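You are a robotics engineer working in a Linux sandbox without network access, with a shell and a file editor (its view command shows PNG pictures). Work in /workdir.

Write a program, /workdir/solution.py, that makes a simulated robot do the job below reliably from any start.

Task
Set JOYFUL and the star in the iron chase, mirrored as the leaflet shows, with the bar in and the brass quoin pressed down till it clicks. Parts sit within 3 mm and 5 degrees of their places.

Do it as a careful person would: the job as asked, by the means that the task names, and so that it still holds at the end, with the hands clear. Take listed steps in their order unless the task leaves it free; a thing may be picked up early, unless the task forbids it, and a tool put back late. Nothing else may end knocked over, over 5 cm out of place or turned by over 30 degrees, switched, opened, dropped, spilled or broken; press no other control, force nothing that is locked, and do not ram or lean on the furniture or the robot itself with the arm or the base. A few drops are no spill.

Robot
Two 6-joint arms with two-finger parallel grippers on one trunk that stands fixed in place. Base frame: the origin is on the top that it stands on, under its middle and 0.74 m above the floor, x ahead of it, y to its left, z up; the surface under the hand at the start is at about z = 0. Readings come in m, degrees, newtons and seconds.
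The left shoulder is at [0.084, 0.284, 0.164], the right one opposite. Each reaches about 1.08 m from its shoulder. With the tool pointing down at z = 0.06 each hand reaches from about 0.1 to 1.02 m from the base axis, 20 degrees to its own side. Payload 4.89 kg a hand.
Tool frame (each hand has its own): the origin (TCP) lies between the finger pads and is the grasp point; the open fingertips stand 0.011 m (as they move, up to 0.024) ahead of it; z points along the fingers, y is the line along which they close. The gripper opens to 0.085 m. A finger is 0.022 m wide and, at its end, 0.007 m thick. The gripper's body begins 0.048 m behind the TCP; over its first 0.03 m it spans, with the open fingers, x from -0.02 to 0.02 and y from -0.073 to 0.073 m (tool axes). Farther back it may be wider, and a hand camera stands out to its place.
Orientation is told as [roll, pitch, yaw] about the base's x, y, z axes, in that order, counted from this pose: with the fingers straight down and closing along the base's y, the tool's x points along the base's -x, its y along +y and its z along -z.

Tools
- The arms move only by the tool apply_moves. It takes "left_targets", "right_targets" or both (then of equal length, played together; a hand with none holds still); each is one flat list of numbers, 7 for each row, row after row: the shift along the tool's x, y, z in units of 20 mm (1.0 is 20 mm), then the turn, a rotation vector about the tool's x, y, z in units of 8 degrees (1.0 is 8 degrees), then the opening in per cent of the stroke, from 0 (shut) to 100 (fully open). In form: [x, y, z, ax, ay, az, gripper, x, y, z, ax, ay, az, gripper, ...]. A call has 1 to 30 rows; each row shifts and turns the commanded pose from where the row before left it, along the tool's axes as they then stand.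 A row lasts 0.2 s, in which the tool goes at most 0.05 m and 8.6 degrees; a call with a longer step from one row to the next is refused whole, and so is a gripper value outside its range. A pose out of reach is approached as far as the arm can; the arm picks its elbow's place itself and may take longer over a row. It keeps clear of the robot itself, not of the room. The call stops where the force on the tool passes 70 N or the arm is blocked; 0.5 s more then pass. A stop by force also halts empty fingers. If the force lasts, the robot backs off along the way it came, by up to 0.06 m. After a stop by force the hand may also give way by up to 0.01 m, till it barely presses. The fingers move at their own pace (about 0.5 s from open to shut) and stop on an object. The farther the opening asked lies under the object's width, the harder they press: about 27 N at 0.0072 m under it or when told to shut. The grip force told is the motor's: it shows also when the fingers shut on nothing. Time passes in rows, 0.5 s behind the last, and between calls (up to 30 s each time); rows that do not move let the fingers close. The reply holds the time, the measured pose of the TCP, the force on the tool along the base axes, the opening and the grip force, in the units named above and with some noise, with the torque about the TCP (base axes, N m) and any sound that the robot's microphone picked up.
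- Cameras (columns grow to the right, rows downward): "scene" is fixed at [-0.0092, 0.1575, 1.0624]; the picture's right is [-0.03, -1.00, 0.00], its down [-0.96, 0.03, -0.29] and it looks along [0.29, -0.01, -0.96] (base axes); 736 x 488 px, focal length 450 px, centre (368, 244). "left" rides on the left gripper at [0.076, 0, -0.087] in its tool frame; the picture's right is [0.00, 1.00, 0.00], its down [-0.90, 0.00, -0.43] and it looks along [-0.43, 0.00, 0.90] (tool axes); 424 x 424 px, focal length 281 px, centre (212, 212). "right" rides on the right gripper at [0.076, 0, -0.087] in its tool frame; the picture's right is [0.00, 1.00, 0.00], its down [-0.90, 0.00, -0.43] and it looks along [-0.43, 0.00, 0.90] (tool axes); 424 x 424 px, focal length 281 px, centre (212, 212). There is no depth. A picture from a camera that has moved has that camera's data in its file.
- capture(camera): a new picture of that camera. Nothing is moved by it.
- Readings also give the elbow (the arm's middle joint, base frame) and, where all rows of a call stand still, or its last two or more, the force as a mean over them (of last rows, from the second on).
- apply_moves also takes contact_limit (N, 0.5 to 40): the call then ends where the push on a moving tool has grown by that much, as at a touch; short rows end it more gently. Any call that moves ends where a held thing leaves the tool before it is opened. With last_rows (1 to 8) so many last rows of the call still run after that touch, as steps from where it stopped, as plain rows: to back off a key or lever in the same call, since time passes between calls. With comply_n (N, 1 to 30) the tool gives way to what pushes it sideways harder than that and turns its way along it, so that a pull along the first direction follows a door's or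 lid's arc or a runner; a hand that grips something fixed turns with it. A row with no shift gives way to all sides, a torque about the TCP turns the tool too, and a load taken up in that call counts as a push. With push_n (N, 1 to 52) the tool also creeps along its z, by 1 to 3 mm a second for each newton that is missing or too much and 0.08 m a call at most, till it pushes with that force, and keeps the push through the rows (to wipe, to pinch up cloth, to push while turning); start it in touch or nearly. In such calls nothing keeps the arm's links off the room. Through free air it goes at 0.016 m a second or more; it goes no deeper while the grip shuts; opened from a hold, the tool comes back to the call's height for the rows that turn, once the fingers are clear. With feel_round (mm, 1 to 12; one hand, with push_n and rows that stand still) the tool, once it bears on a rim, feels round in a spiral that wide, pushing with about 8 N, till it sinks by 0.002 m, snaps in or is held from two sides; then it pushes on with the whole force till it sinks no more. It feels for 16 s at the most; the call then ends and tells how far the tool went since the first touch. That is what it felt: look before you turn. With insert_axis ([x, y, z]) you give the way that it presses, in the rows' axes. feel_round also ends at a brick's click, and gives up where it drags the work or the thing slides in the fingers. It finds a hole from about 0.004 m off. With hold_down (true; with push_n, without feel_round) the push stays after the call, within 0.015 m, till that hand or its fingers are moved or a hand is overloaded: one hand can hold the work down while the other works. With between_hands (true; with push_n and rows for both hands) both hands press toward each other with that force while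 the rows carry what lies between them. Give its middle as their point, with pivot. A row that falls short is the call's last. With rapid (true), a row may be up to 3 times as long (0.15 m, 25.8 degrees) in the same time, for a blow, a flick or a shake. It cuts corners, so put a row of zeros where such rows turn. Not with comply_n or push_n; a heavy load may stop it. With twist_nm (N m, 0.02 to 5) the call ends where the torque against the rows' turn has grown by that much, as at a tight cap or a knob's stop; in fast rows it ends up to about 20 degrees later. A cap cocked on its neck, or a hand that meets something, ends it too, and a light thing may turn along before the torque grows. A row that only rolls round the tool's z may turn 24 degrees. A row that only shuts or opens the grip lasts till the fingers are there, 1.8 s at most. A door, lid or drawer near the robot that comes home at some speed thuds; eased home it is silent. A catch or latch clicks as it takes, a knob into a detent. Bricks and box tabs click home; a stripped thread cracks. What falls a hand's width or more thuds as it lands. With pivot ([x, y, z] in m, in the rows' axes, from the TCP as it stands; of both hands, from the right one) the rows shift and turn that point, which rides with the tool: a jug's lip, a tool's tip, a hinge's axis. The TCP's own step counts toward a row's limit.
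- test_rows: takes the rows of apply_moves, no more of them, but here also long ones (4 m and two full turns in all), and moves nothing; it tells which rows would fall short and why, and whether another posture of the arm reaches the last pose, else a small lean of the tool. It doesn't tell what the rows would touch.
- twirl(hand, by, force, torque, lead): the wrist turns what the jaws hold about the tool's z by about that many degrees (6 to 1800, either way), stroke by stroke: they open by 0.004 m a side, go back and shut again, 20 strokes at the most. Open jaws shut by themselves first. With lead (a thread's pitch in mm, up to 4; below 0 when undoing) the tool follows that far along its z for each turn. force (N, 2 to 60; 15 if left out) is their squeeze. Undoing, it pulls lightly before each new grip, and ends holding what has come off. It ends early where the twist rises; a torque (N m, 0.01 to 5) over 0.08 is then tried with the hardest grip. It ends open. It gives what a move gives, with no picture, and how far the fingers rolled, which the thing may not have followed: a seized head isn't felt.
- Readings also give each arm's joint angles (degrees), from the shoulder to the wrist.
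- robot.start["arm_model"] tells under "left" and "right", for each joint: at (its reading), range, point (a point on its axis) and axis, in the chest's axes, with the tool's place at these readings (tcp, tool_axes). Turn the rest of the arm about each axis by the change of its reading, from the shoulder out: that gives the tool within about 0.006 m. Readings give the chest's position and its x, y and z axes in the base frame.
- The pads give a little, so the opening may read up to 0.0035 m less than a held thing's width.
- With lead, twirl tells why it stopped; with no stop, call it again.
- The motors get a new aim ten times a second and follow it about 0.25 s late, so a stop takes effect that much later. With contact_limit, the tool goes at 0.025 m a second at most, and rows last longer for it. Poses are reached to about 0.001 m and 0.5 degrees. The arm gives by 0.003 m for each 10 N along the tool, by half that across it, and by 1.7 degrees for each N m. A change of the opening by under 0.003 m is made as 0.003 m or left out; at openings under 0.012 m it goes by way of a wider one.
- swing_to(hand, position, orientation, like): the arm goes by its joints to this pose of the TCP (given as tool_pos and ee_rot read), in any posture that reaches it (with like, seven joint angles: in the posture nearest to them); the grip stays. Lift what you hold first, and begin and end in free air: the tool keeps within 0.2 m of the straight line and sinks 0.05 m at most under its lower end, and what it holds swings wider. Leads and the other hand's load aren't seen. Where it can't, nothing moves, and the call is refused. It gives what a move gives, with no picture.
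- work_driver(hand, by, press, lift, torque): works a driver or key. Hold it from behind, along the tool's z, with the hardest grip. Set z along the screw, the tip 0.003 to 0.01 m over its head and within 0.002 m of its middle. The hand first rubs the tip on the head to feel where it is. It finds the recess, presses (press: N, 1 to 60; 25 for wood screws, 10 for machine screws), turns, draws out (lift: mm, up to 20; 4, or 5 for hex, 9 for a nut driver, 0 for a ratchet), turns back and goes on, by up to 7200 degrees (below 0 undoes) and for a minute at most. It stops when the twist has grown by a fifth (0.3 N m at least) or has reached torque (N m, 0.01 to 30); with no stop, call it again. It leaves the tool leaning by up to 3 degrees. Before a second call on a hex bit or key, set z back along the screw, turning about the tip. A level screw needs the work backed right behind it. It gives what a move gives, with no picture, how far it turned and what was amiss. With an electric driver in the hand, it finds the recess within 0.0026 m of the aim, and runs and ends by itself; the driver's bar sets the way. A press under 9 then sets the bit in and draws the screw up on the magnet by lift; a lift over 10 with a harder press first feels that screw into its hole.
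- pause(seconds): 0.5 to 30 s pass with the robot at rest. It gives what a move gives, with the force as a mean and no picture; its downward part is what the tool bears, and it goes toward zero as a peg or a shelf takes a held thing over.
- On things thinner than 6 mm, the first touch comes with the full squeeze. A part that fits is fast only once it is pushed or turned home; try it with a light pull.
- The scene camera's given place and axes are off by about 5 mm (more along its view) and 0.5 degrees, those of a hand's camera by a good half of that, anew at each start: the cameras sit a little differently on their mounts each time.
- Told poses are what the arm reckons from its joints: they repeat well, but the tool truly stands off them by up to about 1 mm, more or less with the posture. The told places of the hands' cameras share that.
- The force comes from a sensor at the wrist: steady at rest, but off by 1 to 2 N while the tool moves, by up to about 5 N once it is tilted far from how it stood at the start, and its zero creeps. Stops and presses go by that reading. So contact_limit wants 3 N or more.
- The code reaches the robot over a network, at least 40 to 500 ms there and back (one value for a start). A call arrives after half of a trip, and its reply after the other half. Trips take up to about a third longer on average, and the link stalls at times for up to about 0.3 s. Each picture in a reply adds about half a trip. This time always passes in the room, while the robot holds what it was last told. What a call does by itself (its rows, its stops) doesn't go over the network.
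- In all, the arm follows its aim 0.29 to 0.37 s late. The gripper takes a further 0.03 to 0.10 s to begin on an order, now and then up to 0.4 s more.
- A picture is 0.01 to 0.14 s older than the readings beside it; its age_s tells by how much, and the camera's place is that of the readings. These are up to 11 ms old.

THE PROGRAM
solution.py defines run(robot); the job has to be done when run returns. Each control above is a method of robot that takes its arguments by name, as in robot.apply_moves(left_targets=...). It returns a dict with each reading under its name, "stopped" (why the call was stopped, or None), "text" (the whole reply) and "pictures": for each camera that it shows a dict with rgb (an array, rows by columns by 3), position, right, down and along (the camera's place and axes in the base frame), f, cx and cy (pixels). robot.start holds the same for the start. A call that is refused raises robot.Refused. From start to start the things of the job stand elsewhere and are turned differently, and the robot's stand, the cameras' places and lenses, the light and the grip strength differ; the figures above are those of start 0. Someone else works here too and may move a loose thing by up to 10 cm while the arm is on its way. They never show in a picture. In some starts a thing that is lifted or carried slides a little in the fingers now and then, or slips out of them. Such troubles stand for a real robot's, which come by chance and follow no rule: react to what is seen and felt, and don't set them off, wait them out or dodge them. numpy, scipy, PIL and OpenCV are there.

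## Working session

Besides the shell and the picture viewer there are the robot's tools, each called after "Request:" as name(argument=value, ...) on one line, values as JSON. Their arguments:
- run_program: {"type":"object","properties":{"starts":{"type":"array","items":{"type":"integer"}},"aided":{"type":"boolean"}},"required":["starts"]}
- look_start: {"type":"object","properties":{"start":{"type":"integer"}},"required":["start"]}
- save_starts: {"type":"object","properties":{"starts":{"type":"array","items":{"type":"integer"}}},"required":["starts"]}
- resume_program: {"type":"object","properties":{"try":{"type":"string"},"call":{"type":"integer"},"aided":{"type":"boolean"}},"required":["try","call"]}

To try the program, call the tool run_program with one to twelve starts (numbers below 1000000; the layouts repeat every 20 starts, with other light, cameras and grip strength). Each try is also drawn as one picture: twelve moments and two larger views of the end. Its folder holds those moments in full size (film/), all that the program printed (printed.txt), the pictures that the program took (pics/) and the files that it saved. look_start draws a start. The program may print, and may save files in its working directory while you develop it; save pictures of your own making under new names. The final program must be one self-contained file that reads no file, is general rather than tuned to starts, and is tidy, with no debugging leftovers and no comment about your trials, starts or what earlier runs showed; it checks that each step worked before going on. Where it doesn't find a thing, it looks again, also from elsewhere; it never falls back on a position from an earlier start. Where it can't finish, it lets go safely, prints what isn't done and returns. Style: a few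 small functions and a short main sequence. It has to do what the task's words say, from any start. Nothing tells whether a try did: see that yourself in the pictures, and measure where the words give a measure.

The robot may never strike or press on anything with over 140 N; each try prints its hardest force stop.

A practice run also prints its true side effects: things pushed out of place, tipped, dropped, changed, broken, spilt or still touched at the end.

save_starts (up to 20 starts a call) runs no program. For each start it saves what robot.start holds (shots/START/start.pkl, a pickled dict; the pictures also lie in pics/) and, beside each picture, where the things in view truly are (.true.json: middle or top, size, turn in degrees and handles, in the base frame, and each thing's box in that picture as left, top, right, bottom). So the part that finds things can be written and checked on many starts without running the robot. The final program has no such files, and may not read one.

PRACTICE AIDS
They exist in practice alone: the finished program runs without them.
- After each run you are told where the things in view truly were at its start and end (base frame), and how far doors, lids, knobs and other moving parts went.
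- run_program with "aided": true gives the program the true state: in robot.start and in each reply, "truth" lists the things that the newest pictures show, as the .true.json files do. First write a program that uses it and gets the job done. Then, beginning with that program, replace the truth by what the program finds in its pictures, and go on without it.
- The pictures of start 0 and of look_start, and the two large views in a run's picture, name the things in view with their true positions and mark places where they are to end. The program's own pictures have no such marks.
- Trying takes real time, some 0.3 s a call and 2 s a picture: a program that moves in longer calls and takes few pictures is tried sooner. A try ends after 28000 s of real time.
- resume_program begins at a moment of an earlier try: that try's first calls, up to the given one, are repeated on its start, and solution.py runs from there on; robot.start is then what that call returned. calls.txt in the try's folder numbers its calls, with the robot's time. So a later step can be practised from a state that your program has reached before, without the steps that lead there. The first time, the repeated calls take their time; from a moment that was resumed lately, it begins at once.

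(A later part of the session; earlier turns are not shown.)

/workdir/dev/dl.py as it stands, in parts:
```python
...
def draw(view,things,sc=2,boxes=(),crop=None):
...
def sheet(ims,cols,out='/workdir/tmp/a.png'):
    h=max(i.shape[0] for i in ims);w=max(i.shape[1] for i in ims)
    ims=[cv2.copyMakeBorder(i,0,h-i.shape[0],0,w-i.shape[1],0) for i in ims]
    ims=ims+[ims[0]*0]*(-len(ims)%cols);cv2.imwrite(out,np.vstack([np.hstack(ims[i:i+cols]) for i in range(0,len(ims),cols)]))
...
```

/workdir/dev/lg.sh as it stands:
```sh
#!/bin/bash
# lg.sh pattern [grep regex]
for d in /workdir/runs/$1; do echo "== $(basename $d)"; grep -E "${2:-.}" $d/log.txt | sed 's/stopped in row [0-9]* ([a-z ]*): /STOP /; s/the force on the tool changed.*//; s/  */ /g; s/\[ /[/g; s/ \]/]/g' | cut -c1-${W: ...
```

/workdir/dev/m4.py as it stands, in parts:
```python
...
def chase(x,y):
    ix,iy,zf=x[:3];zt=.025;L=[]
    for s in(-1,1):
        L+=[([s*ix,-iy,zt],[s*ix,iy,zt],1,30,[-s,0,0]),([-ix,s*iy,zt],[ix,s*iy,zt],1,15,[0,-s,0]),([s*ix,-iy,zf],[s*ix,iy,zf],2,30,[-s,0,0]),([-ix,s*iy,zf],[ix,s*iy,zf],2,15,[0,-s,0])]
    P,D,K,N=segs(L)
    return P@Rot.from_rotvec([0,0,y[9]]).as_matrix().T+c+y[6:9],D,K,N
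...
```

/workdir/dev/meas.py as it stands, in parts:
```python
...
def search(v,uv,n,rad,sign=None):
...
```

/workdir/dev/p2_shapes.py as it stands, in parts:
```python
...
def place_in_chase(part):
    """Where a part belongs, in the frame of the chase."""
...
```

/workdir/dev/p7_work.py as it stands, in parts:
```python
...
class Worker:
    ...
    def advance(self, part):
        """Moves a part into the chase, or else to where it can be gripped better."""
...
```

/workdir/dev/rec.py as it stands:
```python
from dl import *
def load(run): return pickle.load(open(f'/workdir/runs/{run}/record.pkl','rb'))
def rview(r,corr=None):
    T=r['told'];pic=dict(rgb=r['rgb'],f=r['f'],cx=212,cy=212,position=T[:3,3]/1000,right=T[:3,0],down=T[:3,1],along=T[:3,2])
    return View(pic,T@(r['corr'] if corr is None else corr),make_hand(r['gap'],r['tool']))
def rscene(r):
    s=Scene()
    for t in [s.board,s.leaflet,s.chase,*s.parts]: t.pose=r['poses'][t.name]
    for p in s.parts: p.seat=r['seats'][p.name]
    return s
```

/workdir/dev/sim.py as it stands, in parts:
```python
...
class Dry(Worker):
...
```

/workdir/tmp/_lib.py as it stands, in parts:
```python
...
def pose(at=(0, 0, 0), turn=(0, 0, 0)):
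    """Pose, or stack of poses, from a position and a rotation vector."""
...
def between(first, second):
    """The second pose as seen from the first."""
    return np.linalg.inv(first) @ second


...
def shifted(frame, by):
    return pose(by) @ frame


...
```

Request:
run_program(starts=[25,27,28])

```text
start 25: the program ran to its end; ended at 922 s after 581 calls; force stops 0; side effects: none; picture: runs/022_start25/film.png
truly, at the start (base frame, m): letter j block middle [0.397, 0.162, 0.02], turned -135.0 degrees; letter o block middle [0.221, -0.246, 0.02], turned 83.0 degrees; letter y block middle [0.256, 0.149, 0.02], turned 147.0 degrees; letter f block middle [0.302, -0.241, 0.02], turned 126.0 degrees; letter u block middle [0.365, 0.23, 0.02], turned -9.0 degrees; letter l block middle [0.346, -0.099, 0.02], turned -30.0 degrees; star block middle [0.345, 0.062, 0.02], turned 96.0 degrees; spacing bar middle [0.403, -0.025, 0.017], turned -90.0 degrees; brass quoin middle [0.351, -0.025, 0.019], turned -90.0 degrees; greeting in type leaflet middle [0.579, 0.043, 0.133], turned -90.0 degrees; envelope pack middle [0.62, 0.465, 0.01], turned -83.0 degrees; letterpress board middle [0.315, -0.025, 0.004], turned -90.0 degrees; iron chase middle [0.265, -0.025, 0.017], turned -90.0 degrees; jute twine middle [0.63, -0.455, 0.037], turned 90.0 degrees
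truly, at the end (base frame, m): letter j block middle [0.284, -0.107, 0.025], turned -90.0 degrees; letter o block middle [0.284, -0.082, 0.025], turned 90.0 degrees; letter y block middle [0.284, -0.054, 0.025], turned -90.0 degrees; letter f block middle [0.281, -0.03, 0.025], turned -90.0 degrees; letter u block middle [0.283, -0.004, 0.025], turned -90.0 degrees; letter l block middle [0.283, 0.02, 0.025], turned -90.0 degrees; star block middle [0.283, 0.048, 0.025], turned -90.0 degrees; spacing bar middle [0.375, 0.11, 0.015], turned 2.0 degrees; brass quoin middle [0.351, -0.025, 0.019], turned -90.0 degrees; greeting in type leaflet middle [0.579, 0.043, 0.133], turned -90.0 degrees
Setback: F cannot be made out in the fingers.
Setback: gremlin.
Setback: there is no way to grip bar.
Setback: bar did not come up.
Setback: the fingers did not close on bar.
Setback: the fingers did not close on bar.
Setback: the fingers did not close on bar.
Setback: the fingers did not close on bar.
Not done: bar is not set, quoin is not set, the quoin is not pressed home

start 27: the program ran to its end; ended at 778 s after 399 calls; force stops 0; side effects: none; picture: runs/022_start27/film.png
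truly, at the start (base frame, m): letter j block middle [0.353, -0.021, 0.02], turned -129.0 degrees; letter o block middle [0.316, -0.346, 0.017], turned -137.0 degrees; letter y block middle [0.208, 0.071, 0.02], turned -74.0 degrees; letter f block middle [0.322, -0.236, 0.02], turned 85.0 degrees; letter u block middle [0.197, 0.179, 0.02], turned 46.0 degrees; letter l block middle [0.42, -0.236, 0.02], turned -167.0 degrees; star block middle [0.384, 0.077, 0.02], turned -134.0 degrees; spacing bar middle [0.403, -0.075, 0.017], turned -90.0 degrees; brass quoin middle [0.343, -0.11, 0.019], turned -107.0 degrees; greeting in type leaflet middle [0.577, -0.072, 0.133], turned -87.0 degrees; envelope pack middle [0.62, 0.415, 0.01], turned -83.0 degrees; letterpress board middle [0.315, -0.075, 0.004], turned -90.0 degrees; iron chase middle [0.265, -0.075, 0.017], turned -90.0 degrees; jute twine middle [0.63, -0.505, 0.037], turned 90.0 degrees
truly, at the end (base frame, m): letter j block middle [0.284, -0.157, 0.025], turned -90.0 degrees; letter o block middle [0.284, -0.133, 0.025], turned -90.0 degrees; letter y block middle [0.284, -0.105, 0.025], turned -90.0 degrees; letter f block middle [0.284, -0.08, 0.025], turned -90.0 degrees; letter u block middle [0.284, -0.055, 0.025], turned -90.0 degrees; letter l block middle [0.284, -0.03, 0.025], turned -90.0 degrees; star block middle [0.284, -0.003, 0.025], turned -90.0 degrees; spacing bar middle [0.259, -0.076, 0.022], turned -90.0 degrees; brass quoin middle [0.24, -0.075, 0.024], turned -90.0 degrees; greeting in type leaflet middle [0.577, -0.072, 0.133], turned -87.0 degrees
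Setback: bar does not lie where it was seen.
Done: all is set and the quoin is home.

start 28: the program ran to its end; ended at 657 s after 397 calls; force stops 0; side effects: none; picture: runs/022_start28/film.png
truly, at the start (base frame, m): letter j block middle [0.302, 0.183, 0.02], turned -110.0 degrees; letter o block middle [0.394, -0.284, 0.02], turned -40.0 degrees; letter y block middle [0.276, 0.134, 0.02], turned -120.0 degrees; letter f block middle [0.298, -0.162, 0.02], turned 157.0 degrees; letter u block middle [0.188, 0.212, 0.018], turned -84.0 degrees; letter l block middle [0.361, -0.083, 0.02], turned -114.0 degrees; star block middle [0.392, 0.127, 0.02], turned 135.0 degrees; spacing bar middle [0.403, -0.025, 0.017], turned -90.0 degrees; brass quoin middle [0.327, 0.126, 0.019], turned -82.0 degrees; greeting in type leaflet middle [0.596, -0.087, 0.133], turned -95.0 degrees; envelope pack middle [0.62, 0.465, 0.01], turned -83.0 degrees; letterpress board middle [0.315, -0.025, 0.004], turned -90.0 degrees; iron chase middle [0.265, -0.025, 0.017], turned -90.0 degrees
truly, at the end (base frame, m): letter j block middle [0.284, -0.107, 0.025], turned -90.0 degrees; letter o block middle [0.284, -0.082, 0.025], turned -90.0 degrees; letter y block middle [0.284, -0.054, 0.025], turned -90.0 degrees; letter f block middle [0.284, -0.03, 0.025], turned -90.0 degrees; letter u block middle [0.284, -0.004, 0.025], turned -90.0 degrees; letter l block middle [0.284, 0.02, 0.025], turned -90.0 degrees; star block middle [0.284, 0.048, 0.025], turned -90.0 degrees; spacing bar middle [0.259, -0.025, 0.022], turned 90.0 degrees; brass quoin middle [0.24, -0.025, 0.024], turned -90.0 degrees; greeting in type leaflet middle [0.596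, -0.087, 0.133], turned -95.0 degrees
Setback: bar does not lie where it was seen.
Done: all is set and the quoin is home.
```

```bash
cd /workdir; for s in 25 27 28; do W=170 dev/lg.sh 022_start$s | awk '/SEAT star/{p=1} p||/^==/' | grep -E "==|TROUBLE|SHORT|found bar|pick |no way|rejected|GREM|in hand bar|gap |LOOK.*pick" | head -44; done;  W=170 dev/lg.sh 022_start25 | grep -B12 -A22 "F cannot" | grep -v SEAT
```

```text
== 022_start25
 432 LOOK 50 pick
 432 found bar 0.95 [403. -25. 18.] -0/0 False
 432 pick bar rolls 0 right hold [-2.5 0. 24.4] lean 30 open 28 moved [-0.41 -0.43 0.01] [0. 0. -0.06]
 438 gap 13.899999999999999 14.0
 454 in hand bar fit 1.05 moved [-0. -0.02 0.] [0. -0. -0.02]
 463 GREMLIN rolled bar 1
 484 LOOK 52 pick
 484 found bar 0.42 [316. 157. 98.] 0/90 False
 484 pick bar rolls 1 left hold [2.5 0. 24.13] lean 60 open 32 moved [-0.14 2.05 0.03] [-0.04 0.35 -0.04]
 489 gap 18.2 18.0
 504 in hand bar fit 0.75 moved [0.15 0.04 -0.01] [0.01 -0.1 0.11]
 510 SHORT [-0.82 3.72 -3.33] [-2. 0.7 -0.5] STOP 
 512 GREMLIN rolled bar 2
 512 TROUBLE gremlin 
 555 found bar 0.87 [315. -206. 15.] -132/90 False
 556 TROUBLE there is no way to grip bar 
 577 no way left [458.28 -196.17 289.23] False
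 577 no way left [418.28 -196.17 274.23] False
 598 found bar 0.88 [315. -207. 16.] 65/90 False
 619 LOOK 60 pick
 619 found bar 0.62 [314. -206. 16.] 13/90 False
 619 pick bar rolls 2 left hold [0. 0. 24.13] lean 0 open 32 moved [-0.38 0.05 0.01] [-0.33 -0. -0.01]
 624 gap 18.2 18.0
 638 in hand bar fit 0.66 moved [-0.05 -0.02 -0.02] [-0. 0.01 -0.01]
 643 SHORT [0.19 -0.71 -0.72] [0.7 0.4 1.5] STOP 
 653 LOOK 62 pick
 653 found bar 0.57 [276. 194. 15.] 117/90 False
 653 pick bar rolls 2 left hold [-2.5 0. 25.21] lean 30 open 32 moved [-0.17 -0.17 0.02] [-0.04 -0. -0.]
 656 gap 18.2 18.0
 663 in hand bar fit 0.46 moved [0.4 0.04 0.] [-0. 0. 0.02]
 667 SHORT [-1.76 0.08 -1.14] [1. 1.8 -0.4] STOP 
 680 LOOK 64 pick
 680 found bar 0.82 [376. 94. 98.] -90/90 False
 680 pick bar rolls 1 left hold [0. 0. 24.4] lean 60 open 28 moved [0.63 -0.74 0.01] [-0.01 0.32 -0.07]
 684 gap 13.899999999999999 14.0
 693 in hand bar fit 0.87 moved [0.08 -0. -0.03] [0. 0. 0.]
 720 LOOK 66 pick
 720 found bar 0.54 [375. 94. 17.] 1/0 False
 720 pick bar rolls 0 left hold [2.5 0. 24.4] lean 0 open 28 moved [0.12 0.26 -0.01] [-0.01 -0. 0.66]
 725 gap 13.899999999999999 14.0
 733 in hand bar fit 0.96 moved [-0.01 0.04 0.01] [0. -0.01 0.04]
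 753 LOOK 68 pick
 753 found bar 0.80 [275. 194. 17.] -0/0 False
== 022_start27
 462 LOOK 40 pick
 462 found bar 0.84 [403. -75. 18.] -0/0 False
 462 pick bar rolls 0 left hold [2.5 0. 24.4] lean 30 open 28 moved [0.19 -0.14 0.01] [-0.01 -0. -0.05]
 468 gap 13.899999999999999 14.0
 481 in hand bar fit 0.90 moved [-0.11 0.02 -0.01] [0. 0.03 0.03]
 491 GREMLIN rolled bar 1
 506 LOOK 42 pick
 506 TROUBLE bar does not lie where it was seen 
 520 no way left [407.22 -246.57 282.37] False
 521 no way left [367.22 -246.57 267.37] False
 564 found bar 0.60 [356. 146. 98.] 0/90 False
 589 LOOK 46 pick
 589 found bar 0.97 [355. 145. 98.] 0/90 False
 589 pick bar rolls 1 left hold [0. 0. 24.4] lean 60 open 28 moved [-0.3 -1.07 -0.02] [-0. -0.16 0.01]
 595 gap 13.899999999999999 14.0
 610 in hand bar fit 0.53 moved [-1.1 0.02 1.04] [0. -2.18 0.02]
 618 SHORT [-0.29 1.57 -0.38] [1.3 0. -0.9] STOP 
 628 LOOK 48 pick
 628 found bar 0.94 [375. 5. 17.] -0/1 False
 628 pick bar rolls 0 left hold [-0. 0. 26.4] lean 1 open 28 moved [-0.12 0.87 0.] [0.01 0. -0.11]
 635 gap 13.899999999999999 14.0
 645 in hand bar fit 0.96 moved [0.38 -0.01 -0.02] [-0. 0.01 -0.01]
 652 in hand bar fit 0.96 moved [-0.08 0.01 -0.3] [0. 1.53 0.01]
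 695 LOOK 53 pick
 695 pick quoin rolls 0 left hold [2.5 0. 24.5] lean 0 open 64 moved [-0.21 0.02 0.01] [-0. -0.01 0.16]
 701 gap 50.0 50.0
 748 SHORT [-0.34 -0.72 5.71] [-3.5 5. 21.2] ['heard: snap']
 752 SHORT [-0.46 0.97 7.4] [-0.4 0.5 -0.2] []
 766 no way left [357.44 -247.24 282.37] False
== 022_start28
 388 LOOK 40 pick
 388 found bar 0.96 [403. -25. 18.] 180/0 False
 388 pick bar rolls 0 left hold [-2.5 0. 24.4] lean 30 open 28 moved [0.35 0.01 0.] [0. 0. -0.]
 394 gap 13.899999999999999 14.0
 406 in hand bar fit 1.01 moved [-0.65 0. 0.01] [-0. -0.01 0.01]
 412 SHORT [-1.47 -0.88 -0.33] [-0.7 -2.6 2.1] STOP 
 414 GREMLIN rolled bar 1
 432 LOOK 42 pick
 432 TROUBLE bar does not lie where it was seen 
 448 no way left [403.73 -192.95 284.64] False
 540 found bar 0.64 [251. -144. 31.] 51/12 False
 556 LOOK 49 pick
 556 found bar 0.91 [251. -144. 31.] 51/13 False
 556 pick bar rolls 0 right hold [-0. 0. 26.4] lean 13 open 28 moved [0.16 -0.58 0.01] [-0.3 -1.17 0.01]
 560 gap 13.899999999999999 14.0
 569 in hand bar fit 0.85 moved [-0.1 -0. 0.01] [-0. -0.01 -0.]
 575 in hand bar fit 0.98 moved [0.01 -0.01 0.01] [-0. -0.01 0.]
 616 LOOK 54 pick
 616 pick quoin rolls 0 right hold [2.5 0. 24.5] lean 0 open 64 moved [0.51 -0.17 0.01] [0. 0.01 -0.22]
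 621 gap 50.2 50.0
 648 SHORT [-1.56 -0.31 -2.] [-0.6 0.2 1.3] STOP 
 659 SHORT [0.22 0.2 5.62] [-3.2 -3.7 20.] ['heard: snap']
 661 SHORT [-0.47 -0.27 7.] [0.2 0.2 -0.1] []
 258 sink 13.8 [16.2 -5.22 15.68] F [-0.8 -0.9 5.4]
 261 LOOK 33 measure
 261 chase fit 0.83 271 [265.13 -24.96 13.5] -0.13 moved [-0.18 0.17 0.]
 261 fits [0.56 0.58 0.26 0.59 0.43 0.49 0.21 0.13 0.37 0.39 0.23 0.43 0.15 0.26 0.05 0.23 0.37 0. 0.16] free [-0.07 0.01 -1.08]
 261 in hand F fit 0.59 moved [1.22 0. -0.86] [0. 8.64 0.]
 266 steer [15.85 -1.6 37.75] err [0.66 -1. -2.2] [-0.02 -0.3 0.16] F [0.2 0.1 -0.2]
 267 align [0.51 0.4 -2.6] [-0. -1. 0.] [0. -0. 0.] F [0. 0.3 -0.6]
 268 sink 26.8 [16.3 -1.6 27.35] F [0.5 0.1 0.6]
 270 LOOK 34 measure
 270 chase fit 0.81 278 [265.25 -25.27 13.5] -0.07 moved [0.12 -0.31 -0.]
 270 fits [0.32 0.35 0.18 0.26 0.33 0.25 0.34 0.31 0.23 0.17 0.2 0.31 0.3 0.22 0.38 0.31 0.25 0.28 0.23] free [0.37 0.01 0.36]
 270 in hand F fit 0.38 moved [7.68 -0.01 5.05] [-0. 8.99 -0.]
 270 TROUBLE F cannot be made out in the fingers 
 278 LOOK 35 look_down
 282 LOOK 36 look_down
 285 LOOK 37 look_down
 285 chase fit 0.84 1308 [265.68 -24.7 13.5] -0.07 moved [0.43 0.57 0.]
 286 found star 0.88 [346. 62. 19.] -174/0 False
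 286 found F 0.84 [281. -28. 24.] -0/0 True
 286 found U 0.81 [366. 230. 19.] 80/0 False
 286 found L 0.76 [347. -99. 19.] 60/0 False
 287 found bar 0.92 [404. -25. 18.] -0/0 False
 287 found quoin 0.95 [352. -25. 19.] -0/0 False
 294 LOOK 38 pick
 294 found U 0.81 [366. 230. 19.] 80/0 False
 294 pick U rolls 0 right hold [-2.5 0. 26.65] lean 0 open 50 moved [-0.31 -0.35 0.01] [-0. -0. 0.06]
 300 gap 36.0 36.0
 309 LOOK 39 measure
 309 chase fit 0.82 215 [265.38 -25.46 13.5] -0.05 moved [-0.3 -0.76 -0.]
 309 fits [0.84 0.77] free [0.45 0. 0.02]
 309 in hand U fit 0.84 moved [0.46 0. 0.] [0. 0. -0.]
 311 steer [19.85 24.3 37.75] err [0.3 -0.57 -0.68] [-0.19 -0.1 -0.05] F [0.3 0.1 0.2]
```

```bash
cd /workdir; W=170 dev/lg.sh 022_start25 | awk '$1>195 && $1<262' | grep -v "chase fit";  W=170 dev/lg.sh 022_start25 | awk '$1>745' | grep -vE "SEAT|chase fit|look_down|quoin"; cd dev; export OMP_NUM_THREADS=1; cat > u1.py <<'E'
from rec import *
ims=[]
L.note=lambda *a:None
for run,n,I in (('022_start25','bar',(52,60,62,66,68)),('022_start27','bar',(42,)),('022_start28','bar',(42,)),('022_start25','F',(33,))):
  R=load(run)
  for i in I:
    r=R[i];v=rview(r);s=rscene(r)
    ims.append(draw(v,[p for p in s.parts if p.name==n],sc=1.1))
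sheet(ims,4)
E
python u1.py
```

```text
 197 steer [15.85 -1.45 37.75] err [-0.08 -0.42 0.34] [0.08 -0.2 0.11] F [0.1 -0.4 0.1]
 200 sink 26.8 [15.62 -1.66 27.19] F [0.4 0.1 0.4]
 202 LOOK 26 measure
 203 fits [0.91 0.85] free [-0.08 -0.01 0.21]
 203 in hand F fit 0.91 moved [-0. -0.01 0.02] [-0. 0.01 0.]
 205 steer [16.65 -3.9 24.75] err [0.28 0.5 -0.08] [0.07 -0.2 0.11] F [0. 0.2 0.3]
 208 SHORT [-0.22 -0.77 -0.66] [-0.1 0.2 0.7] STOP 
 208 sink 16.8 [16.87 -3.4 16.77] F [-0.1 0.2 0.7]
 210 SHORT [-0.05 -0.11 -2.92] [0. 0.3 1.4] STOP 
 210 sink 13.8 [16.97 -3.3 16.67] F [0. 0.3 1.4]
 212 LOOK 27 measure
 212 fits [0.46 0.7] free [3.35 0.01 -1.18]
 212 in hand F fit 0.70 moved [3.35 0.01 -1.18] [0. 0.35 0.]
 215 steer [16.65 -3.3 24.75] err [0.18 -0.62 0.15] [-0.27 -0.1 0.12] F [0.3 -0.2 -0.3]
 218 sink 16.8 [16.73 -3.82 17.7] F [0. -0.3 3.3]
 220 SHORT [-0.02 -0.01 -4.91] [0.2 -0.5 1.9] STOP 
 220 sink 13.8 [16.83 -3.72 17.7] F [0.2 -0.5 1.9]
 222 LOOK 28 measure
 222 fits [0.47 0.67] free [3.09 0.03 -0.67]
 222 in hand F fit 0.67 moved [3.09 0.03 -0.67] [0. 0.14 -0.]
 224 steer [16.65 -4.55 24.75] err [0.05 -0.32 -1.03] [-0.42 -0.1 0.13] F [0.2 -0.1 -0.3]
 227 sink 16.8 [16.4 -4.97 18.32] F [-0.5 -0.5 3.6]
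 229 LOOK 29 measure
 229 fits [0.53 0.78] free [1.69 0.02 -0.09]
 229 in hand F fit 0.78 moved [1.69 0.02 -0.09] [0. 0.09 -0.]
 231 steer [17.35 -4.1 24.75] err [0.52 -0.27 -1.02] [-0.5 -0.1 0.12] F [0.1 -0.4 0.1]
 234 sink 16.8 [18.07 -4.47 18.33] F [-0.9 -0.8 5.3]
 236 LOOK 30 measure
 236 fits [0.32 0.42 0.5 0.18 0.44 0.29 0.26 0.25 0.26 0.5 0.18 0.26 0.28 0.4 0.3 0.43 0.23 0.34 0.37] free [1.78 0.01 0.27]
 236 in hand F fit 0.50 moved [-1.19 0.01 0.18] [0. -12.02 -0.]
 239 steer [15.95 -4.1 24.75] err [-0.21 -0.9 -1.77] [-0.08 -0.29 0.17] F [0. -0.7 0.1]
 241 align [0.24 0.49 -1.67] [-0. -1. 0.] [0. -0. 0.] F [-0.2 -0.7 -0.1]
 243 SHORT [0.73 -0.31 -3.31] [-0.1 -0.8 1.6] STOP 
 243 sink 16.8 [16.24 -3.39 19.98] F [-0.1 -0.8 1.6]
 245 LOOK 31 measure
 245 fits [0.67 0.59] free [1.55 -0.01 0.18]
 245 in hand F fit 0.67 moved [1.68 -0.02 0.01] [-0. -0.01 -0.]
 247 steer [16.65 -2.9 24.75] err [0.46 0.2 -0.71] [-0.07 -0.29 0.17] F [-0.2 -0.7 -0.1]
 250 SHORT [0.17 -0.11 -2.61] [0. -0.8 1.6] STOP 
 250 sink 16.8 [17.41 -2.1 19.64] F [0. -0.8 1.6]
 251 LOOK 32 measure
 252 fits [0.31 0.23 0.29 0.3 0.44 0.27 0.37 0.27 0.26 0.24 0.31 0.28 0.07 0.39 0.25 0.38 0.2 0.21 0.4] free [1.25 0.01 0.15]
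 252 in hand F fit 0.44 moved [1.28 0.01 4.47] [0. 0.31 -0.]
 254 steer [16.65 -5.3 24.75] err [-0.31 -0.07 -0.3] [-0.38 -0.29 0.14] F [0. -0.8 -0.4]
 256 sink 16.8 [16.24 -5.77 17.05] F [0.2 -0.5 0.4]
 258 sink 13.8 [16.2 -5.22 15.68] F [-0.8 -0.9 5.4]
 261 LOOK 33 measure
 261 fits [0.56 0.58 0.26 0.59 0.43 0.49 0.21 0.13 0.37 0.39 0.23 0.43 0.15 0.26 0.05 0.23 0.37 0. 0.16] free [-0.07 0.01 -1.08]
 261 in hand F fit 0.59 moved [1.22 0. -0.86] [0. 8.64 0.]
== 022_start25
 753 LOOK 68 pick
 753 found bar 0.80 [275. 194. 17.] -0/0 False
 753 pick bar rolls 0 left hold [-0. 0. 24.4] lean 0 open 28 moved [-0.06 -0.08 -0.01] [-0.01 0. -0.08]
 758 gap 13.899999999999999 14.0
 767 LOOK 69 measure
 767 fits [1.03 0.87] free [-0.05 0.01 -0.15]
 767 in hand bar fit 1.03 moved [0.01 0.01 -0.01] [0. 0.01 0.01]
 787 LOOK 70 pick
 787 found bar 0.63 [375. 95. 16.] -90/0 False
 787 pick bar rolls 0 left hold [2.5 0. 24.4] lean 0 open 28 moved [-0.15 0.31 0.] [0.01 0. -0.41]
 794 gap 13.899999999999999 14.0
 797 SHORT [1.57 0.05 2.09] [-0.1 0.3 0.3] STOP the held thing left the tool; the commanded pose is now the measured one
 797 TROUBLE bar did not come up 
 808 no way left [408.13 -196.37 289.23] False
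 819 found bar 0.56 [376. 116. 17.] 92/0 False
 834 LOOK 74 pick
 834 found bar 0.47 [376. 116. 17.] 92/0 False
 834 pick bar rolls 0 left hold [2.5 0. 24.4] lean 0 open 28 moved [-0.5 -0.24 0.] [-0. 0. 0.07]
 839 gap 18.2 14.0
 841 TROUBLE the fingers did not close on bar 
 858 found bar 0.61 [376. 113. 17.] 92/0 False
 874 LOOK 78 pick
 874 found bar 0.47 [376. 114. 17.] 92/0 False
 874 pick bar rolls 0 left hold [-0. 0. 24.4] lean 0 open 28 moved [0.16 0.25 0.] [-0. -0. 0.11]
 879 gap 18.2 14.0
 882 TROUBLE the fingers did not close on bar 
 891 no way left [458.36 -196.7 289.23] False
 891 no way left [418.36 -196.7 274.23] False
 900 found bar 0.55 [376. 111. 17.] 92/0 False
 916 LOOK 82 pick
 916 found bar 0.49 [375. 112. 17.] 92/0 False
 916 pick bar rolls 0 left hold [2.5 0. 24.4] lean 0 open 28 moved [-0.42 0.32 0.] [0. -0. 0.15]
 920 gap 18.2 14.0
 923 TROUBLE the fingers did not close on bar 
 935 no way left [408.58 -196.16 289.23] False
 944 found bar 0.61 [376. 110. 17.] 92/0 False
 965 LOOK 86 pick
 965 found bar 0.46 [376. 110. 17.] 92/0 False
 965 pick bar rolls 0 left hold [-0. 0. 24.4] lean 0 open 28 moved [0.19 0.51 0.] [0. 0. -0.06]
 970 gap 18.2 14.0
 973 TROUBLE the fingers did not close on bar 
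```

View /workdir/tmp/a.png

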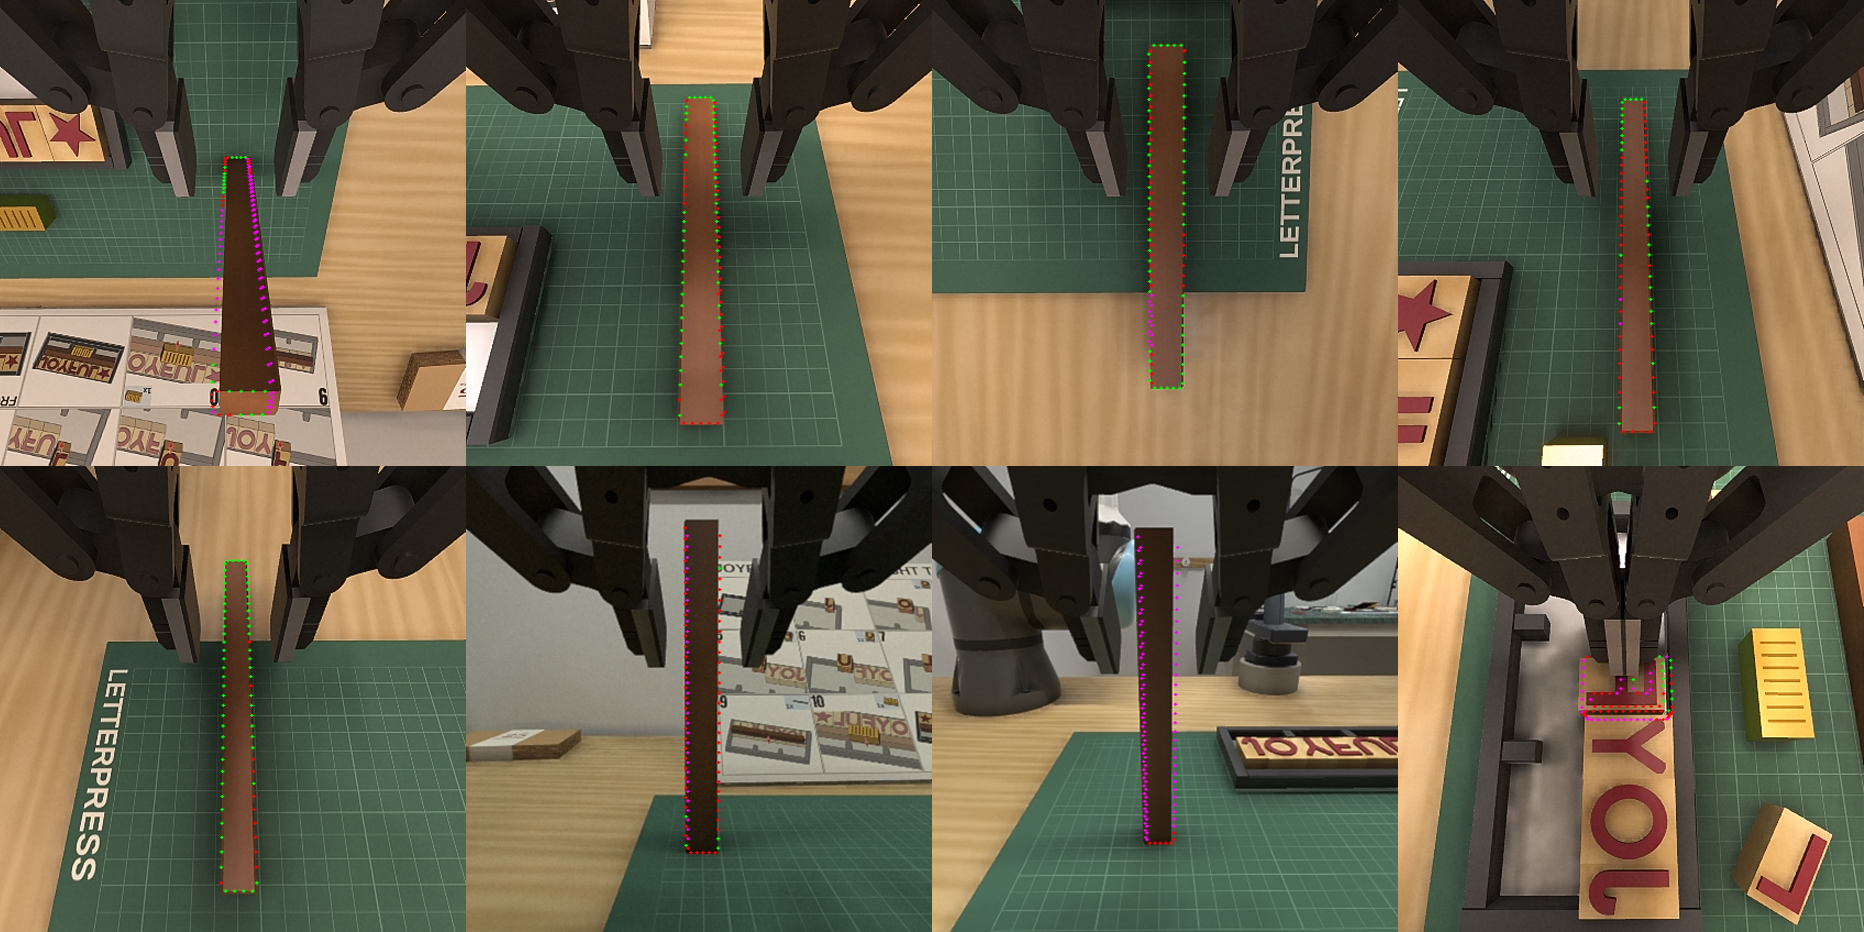

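```bash
cd /workdir/dev; export OMP_NUM_THREADS=1; cat > u1.py <<'E'
from rec import *
ims=[]
L.note=lambda *a:None
R=load('022_start25')
for i in range(25,33):
    r=R[i];v=rview(r);s=rscene(r);p=s.parts[3];p.pose=r['tool']@r['hold']
    print(i,r['gap'],r['hold'][:3,3],between(s.chase.pose,r['tool'])[:3,3])
    ims.append(draw(v,[p],sc=3)[330:800,400:880])
sheet(ims,4)
E
python u1.py;  W=170 ./lg.sh 022_start25 | awk '$1>180 && $1<198'
```

```text
25 36.0 [ 1.89  0.   27.45] [18.82 -3.62 70.9 ]
26 36.0 [ 2.46 -0.01 29.85] [15.55  1.26 57.  ]
27 0.0 [ 2.46 -0.01 29.87] [16.9  -0.28 46.5 ]
28 0.0 [ 5.81 -0.01 28.69] [16.76  2.53 46.3 ]
29 0.0 [ 8.9   0.02 28.02] [16.45  4.37 46.2 ]
30 0.0 [10.59  0.04 27.94] [18.14  6.56 46.1 ]
31 0.0 [ 9.4   0.04 28.12] [16.1  11.87 45.4 ]
32 0.0 [11.09  0.03 28.13] [17.25 14.81 44.8 ]
 185 gap 36.0 36.0
 194 LOOK 25 measure
 195 chase fit 0.82 329 [265.15 -25.44 13.5] -0.11 moved [0.16 0.04 -0.]
 195 fits [0.63 0.8] free [0.57 -0.01 2.4]
 195 in hand F fit 0.80 moved [0.57 -0.01 2.4] [-0. -1.07 0.]
 197 steer [15.85 -1.45 37.75] err [-0.08 -0.42 0.34] [0.08 -0.2 0.11] F [0.1 -0.4 0.1]
```

```bash
cd /workdir/dev; export OMP_NUM_THREADS=1; cat > u7.py <<'E'
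from sim import *
D={}
for f in glob.glob('/workdir/runs/0[12][0-9]*/log.txt'):
    if int(f.split('/')[-2][:3])<19:continue
    for l in open(f):
        m=re.search(r'SEAT (\w+) fit (\S+) score (\S+) (\d+) \[(.*?)\]',l)
        if m and float(m[3])>.5:D.setdefault(m[1],[]).append([float(x) for x in m[5].split()][:2])
for k,v in D.items():v=np.array(v);print(k,len(v),np.percentile(v[:,0],[0,2,50,98,100]),np.percentile(v[:,1],[0,2,50,98,100]))
for back in (0,.5,1,1.5,2,2.5):
    w=Dry(5);S=w.scene;bar=S.parts[-2]
    for p in S.parts[:-2]:p.seat=shifted(place_in_chase(p),-back*X);p.pose=S.chase.pose@p.seat
    try:w.advance(bar)
    except Trouble:pass
    print(back,w.out)
E
python u7.py
```

```text
J 79 [-1.06 -0.88  0.11  0.3   0.34] [-0.06 -0.02  0.21  0.63  0.93]
O 78 [-1.14 -0.86  0.03  0.18  0.19] [0.2  0.23 0.5  1.   1.49]
Y 78 [-0.98 -0.56 -0.01  0.19  0.2 ] [0.34 0.4  0.69 0.91 1.4 ]
F 73 [-2.83 -2.78 -0.05  0.18  0.22] [0.29 0.34 0.62 1.04 1.18]
U 73 [-0.98 -0.78  0.08  0.27  0.36] [0.19 0.25 0.58 1.06 1.2 ]
L 73 [-0.74 -0.69  0.02  0.25  0.28] [0.21 0.24 0.57 0.84 1.  ]
star 65 [-0.75 -0.59  0.05  0.32  0.36] [-0.24 -0.15  0.37  1.31  1.36]
bar 44 [-0.57 -0.55 -0.3   0.94  6.68] [-1.07 -0.98 -0.15  0.58  0.58]
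quoin 38 [-0.76 -0.49 -0.06  0.34  0.39] [-0.29 -0.28 -0.01  0.55  0.73]
0 ['bar:r0/18,w14+14']
0.5 ['bar:r0/18,w14+14']
1 ['bar:r0/18,w14+14']
1.5 ['bar:r0/0,w14+14>stage']
2 ['bar:r0/0,w14+14>stage']
2.5 ['bar:r0/0,w14+14>stage']
```

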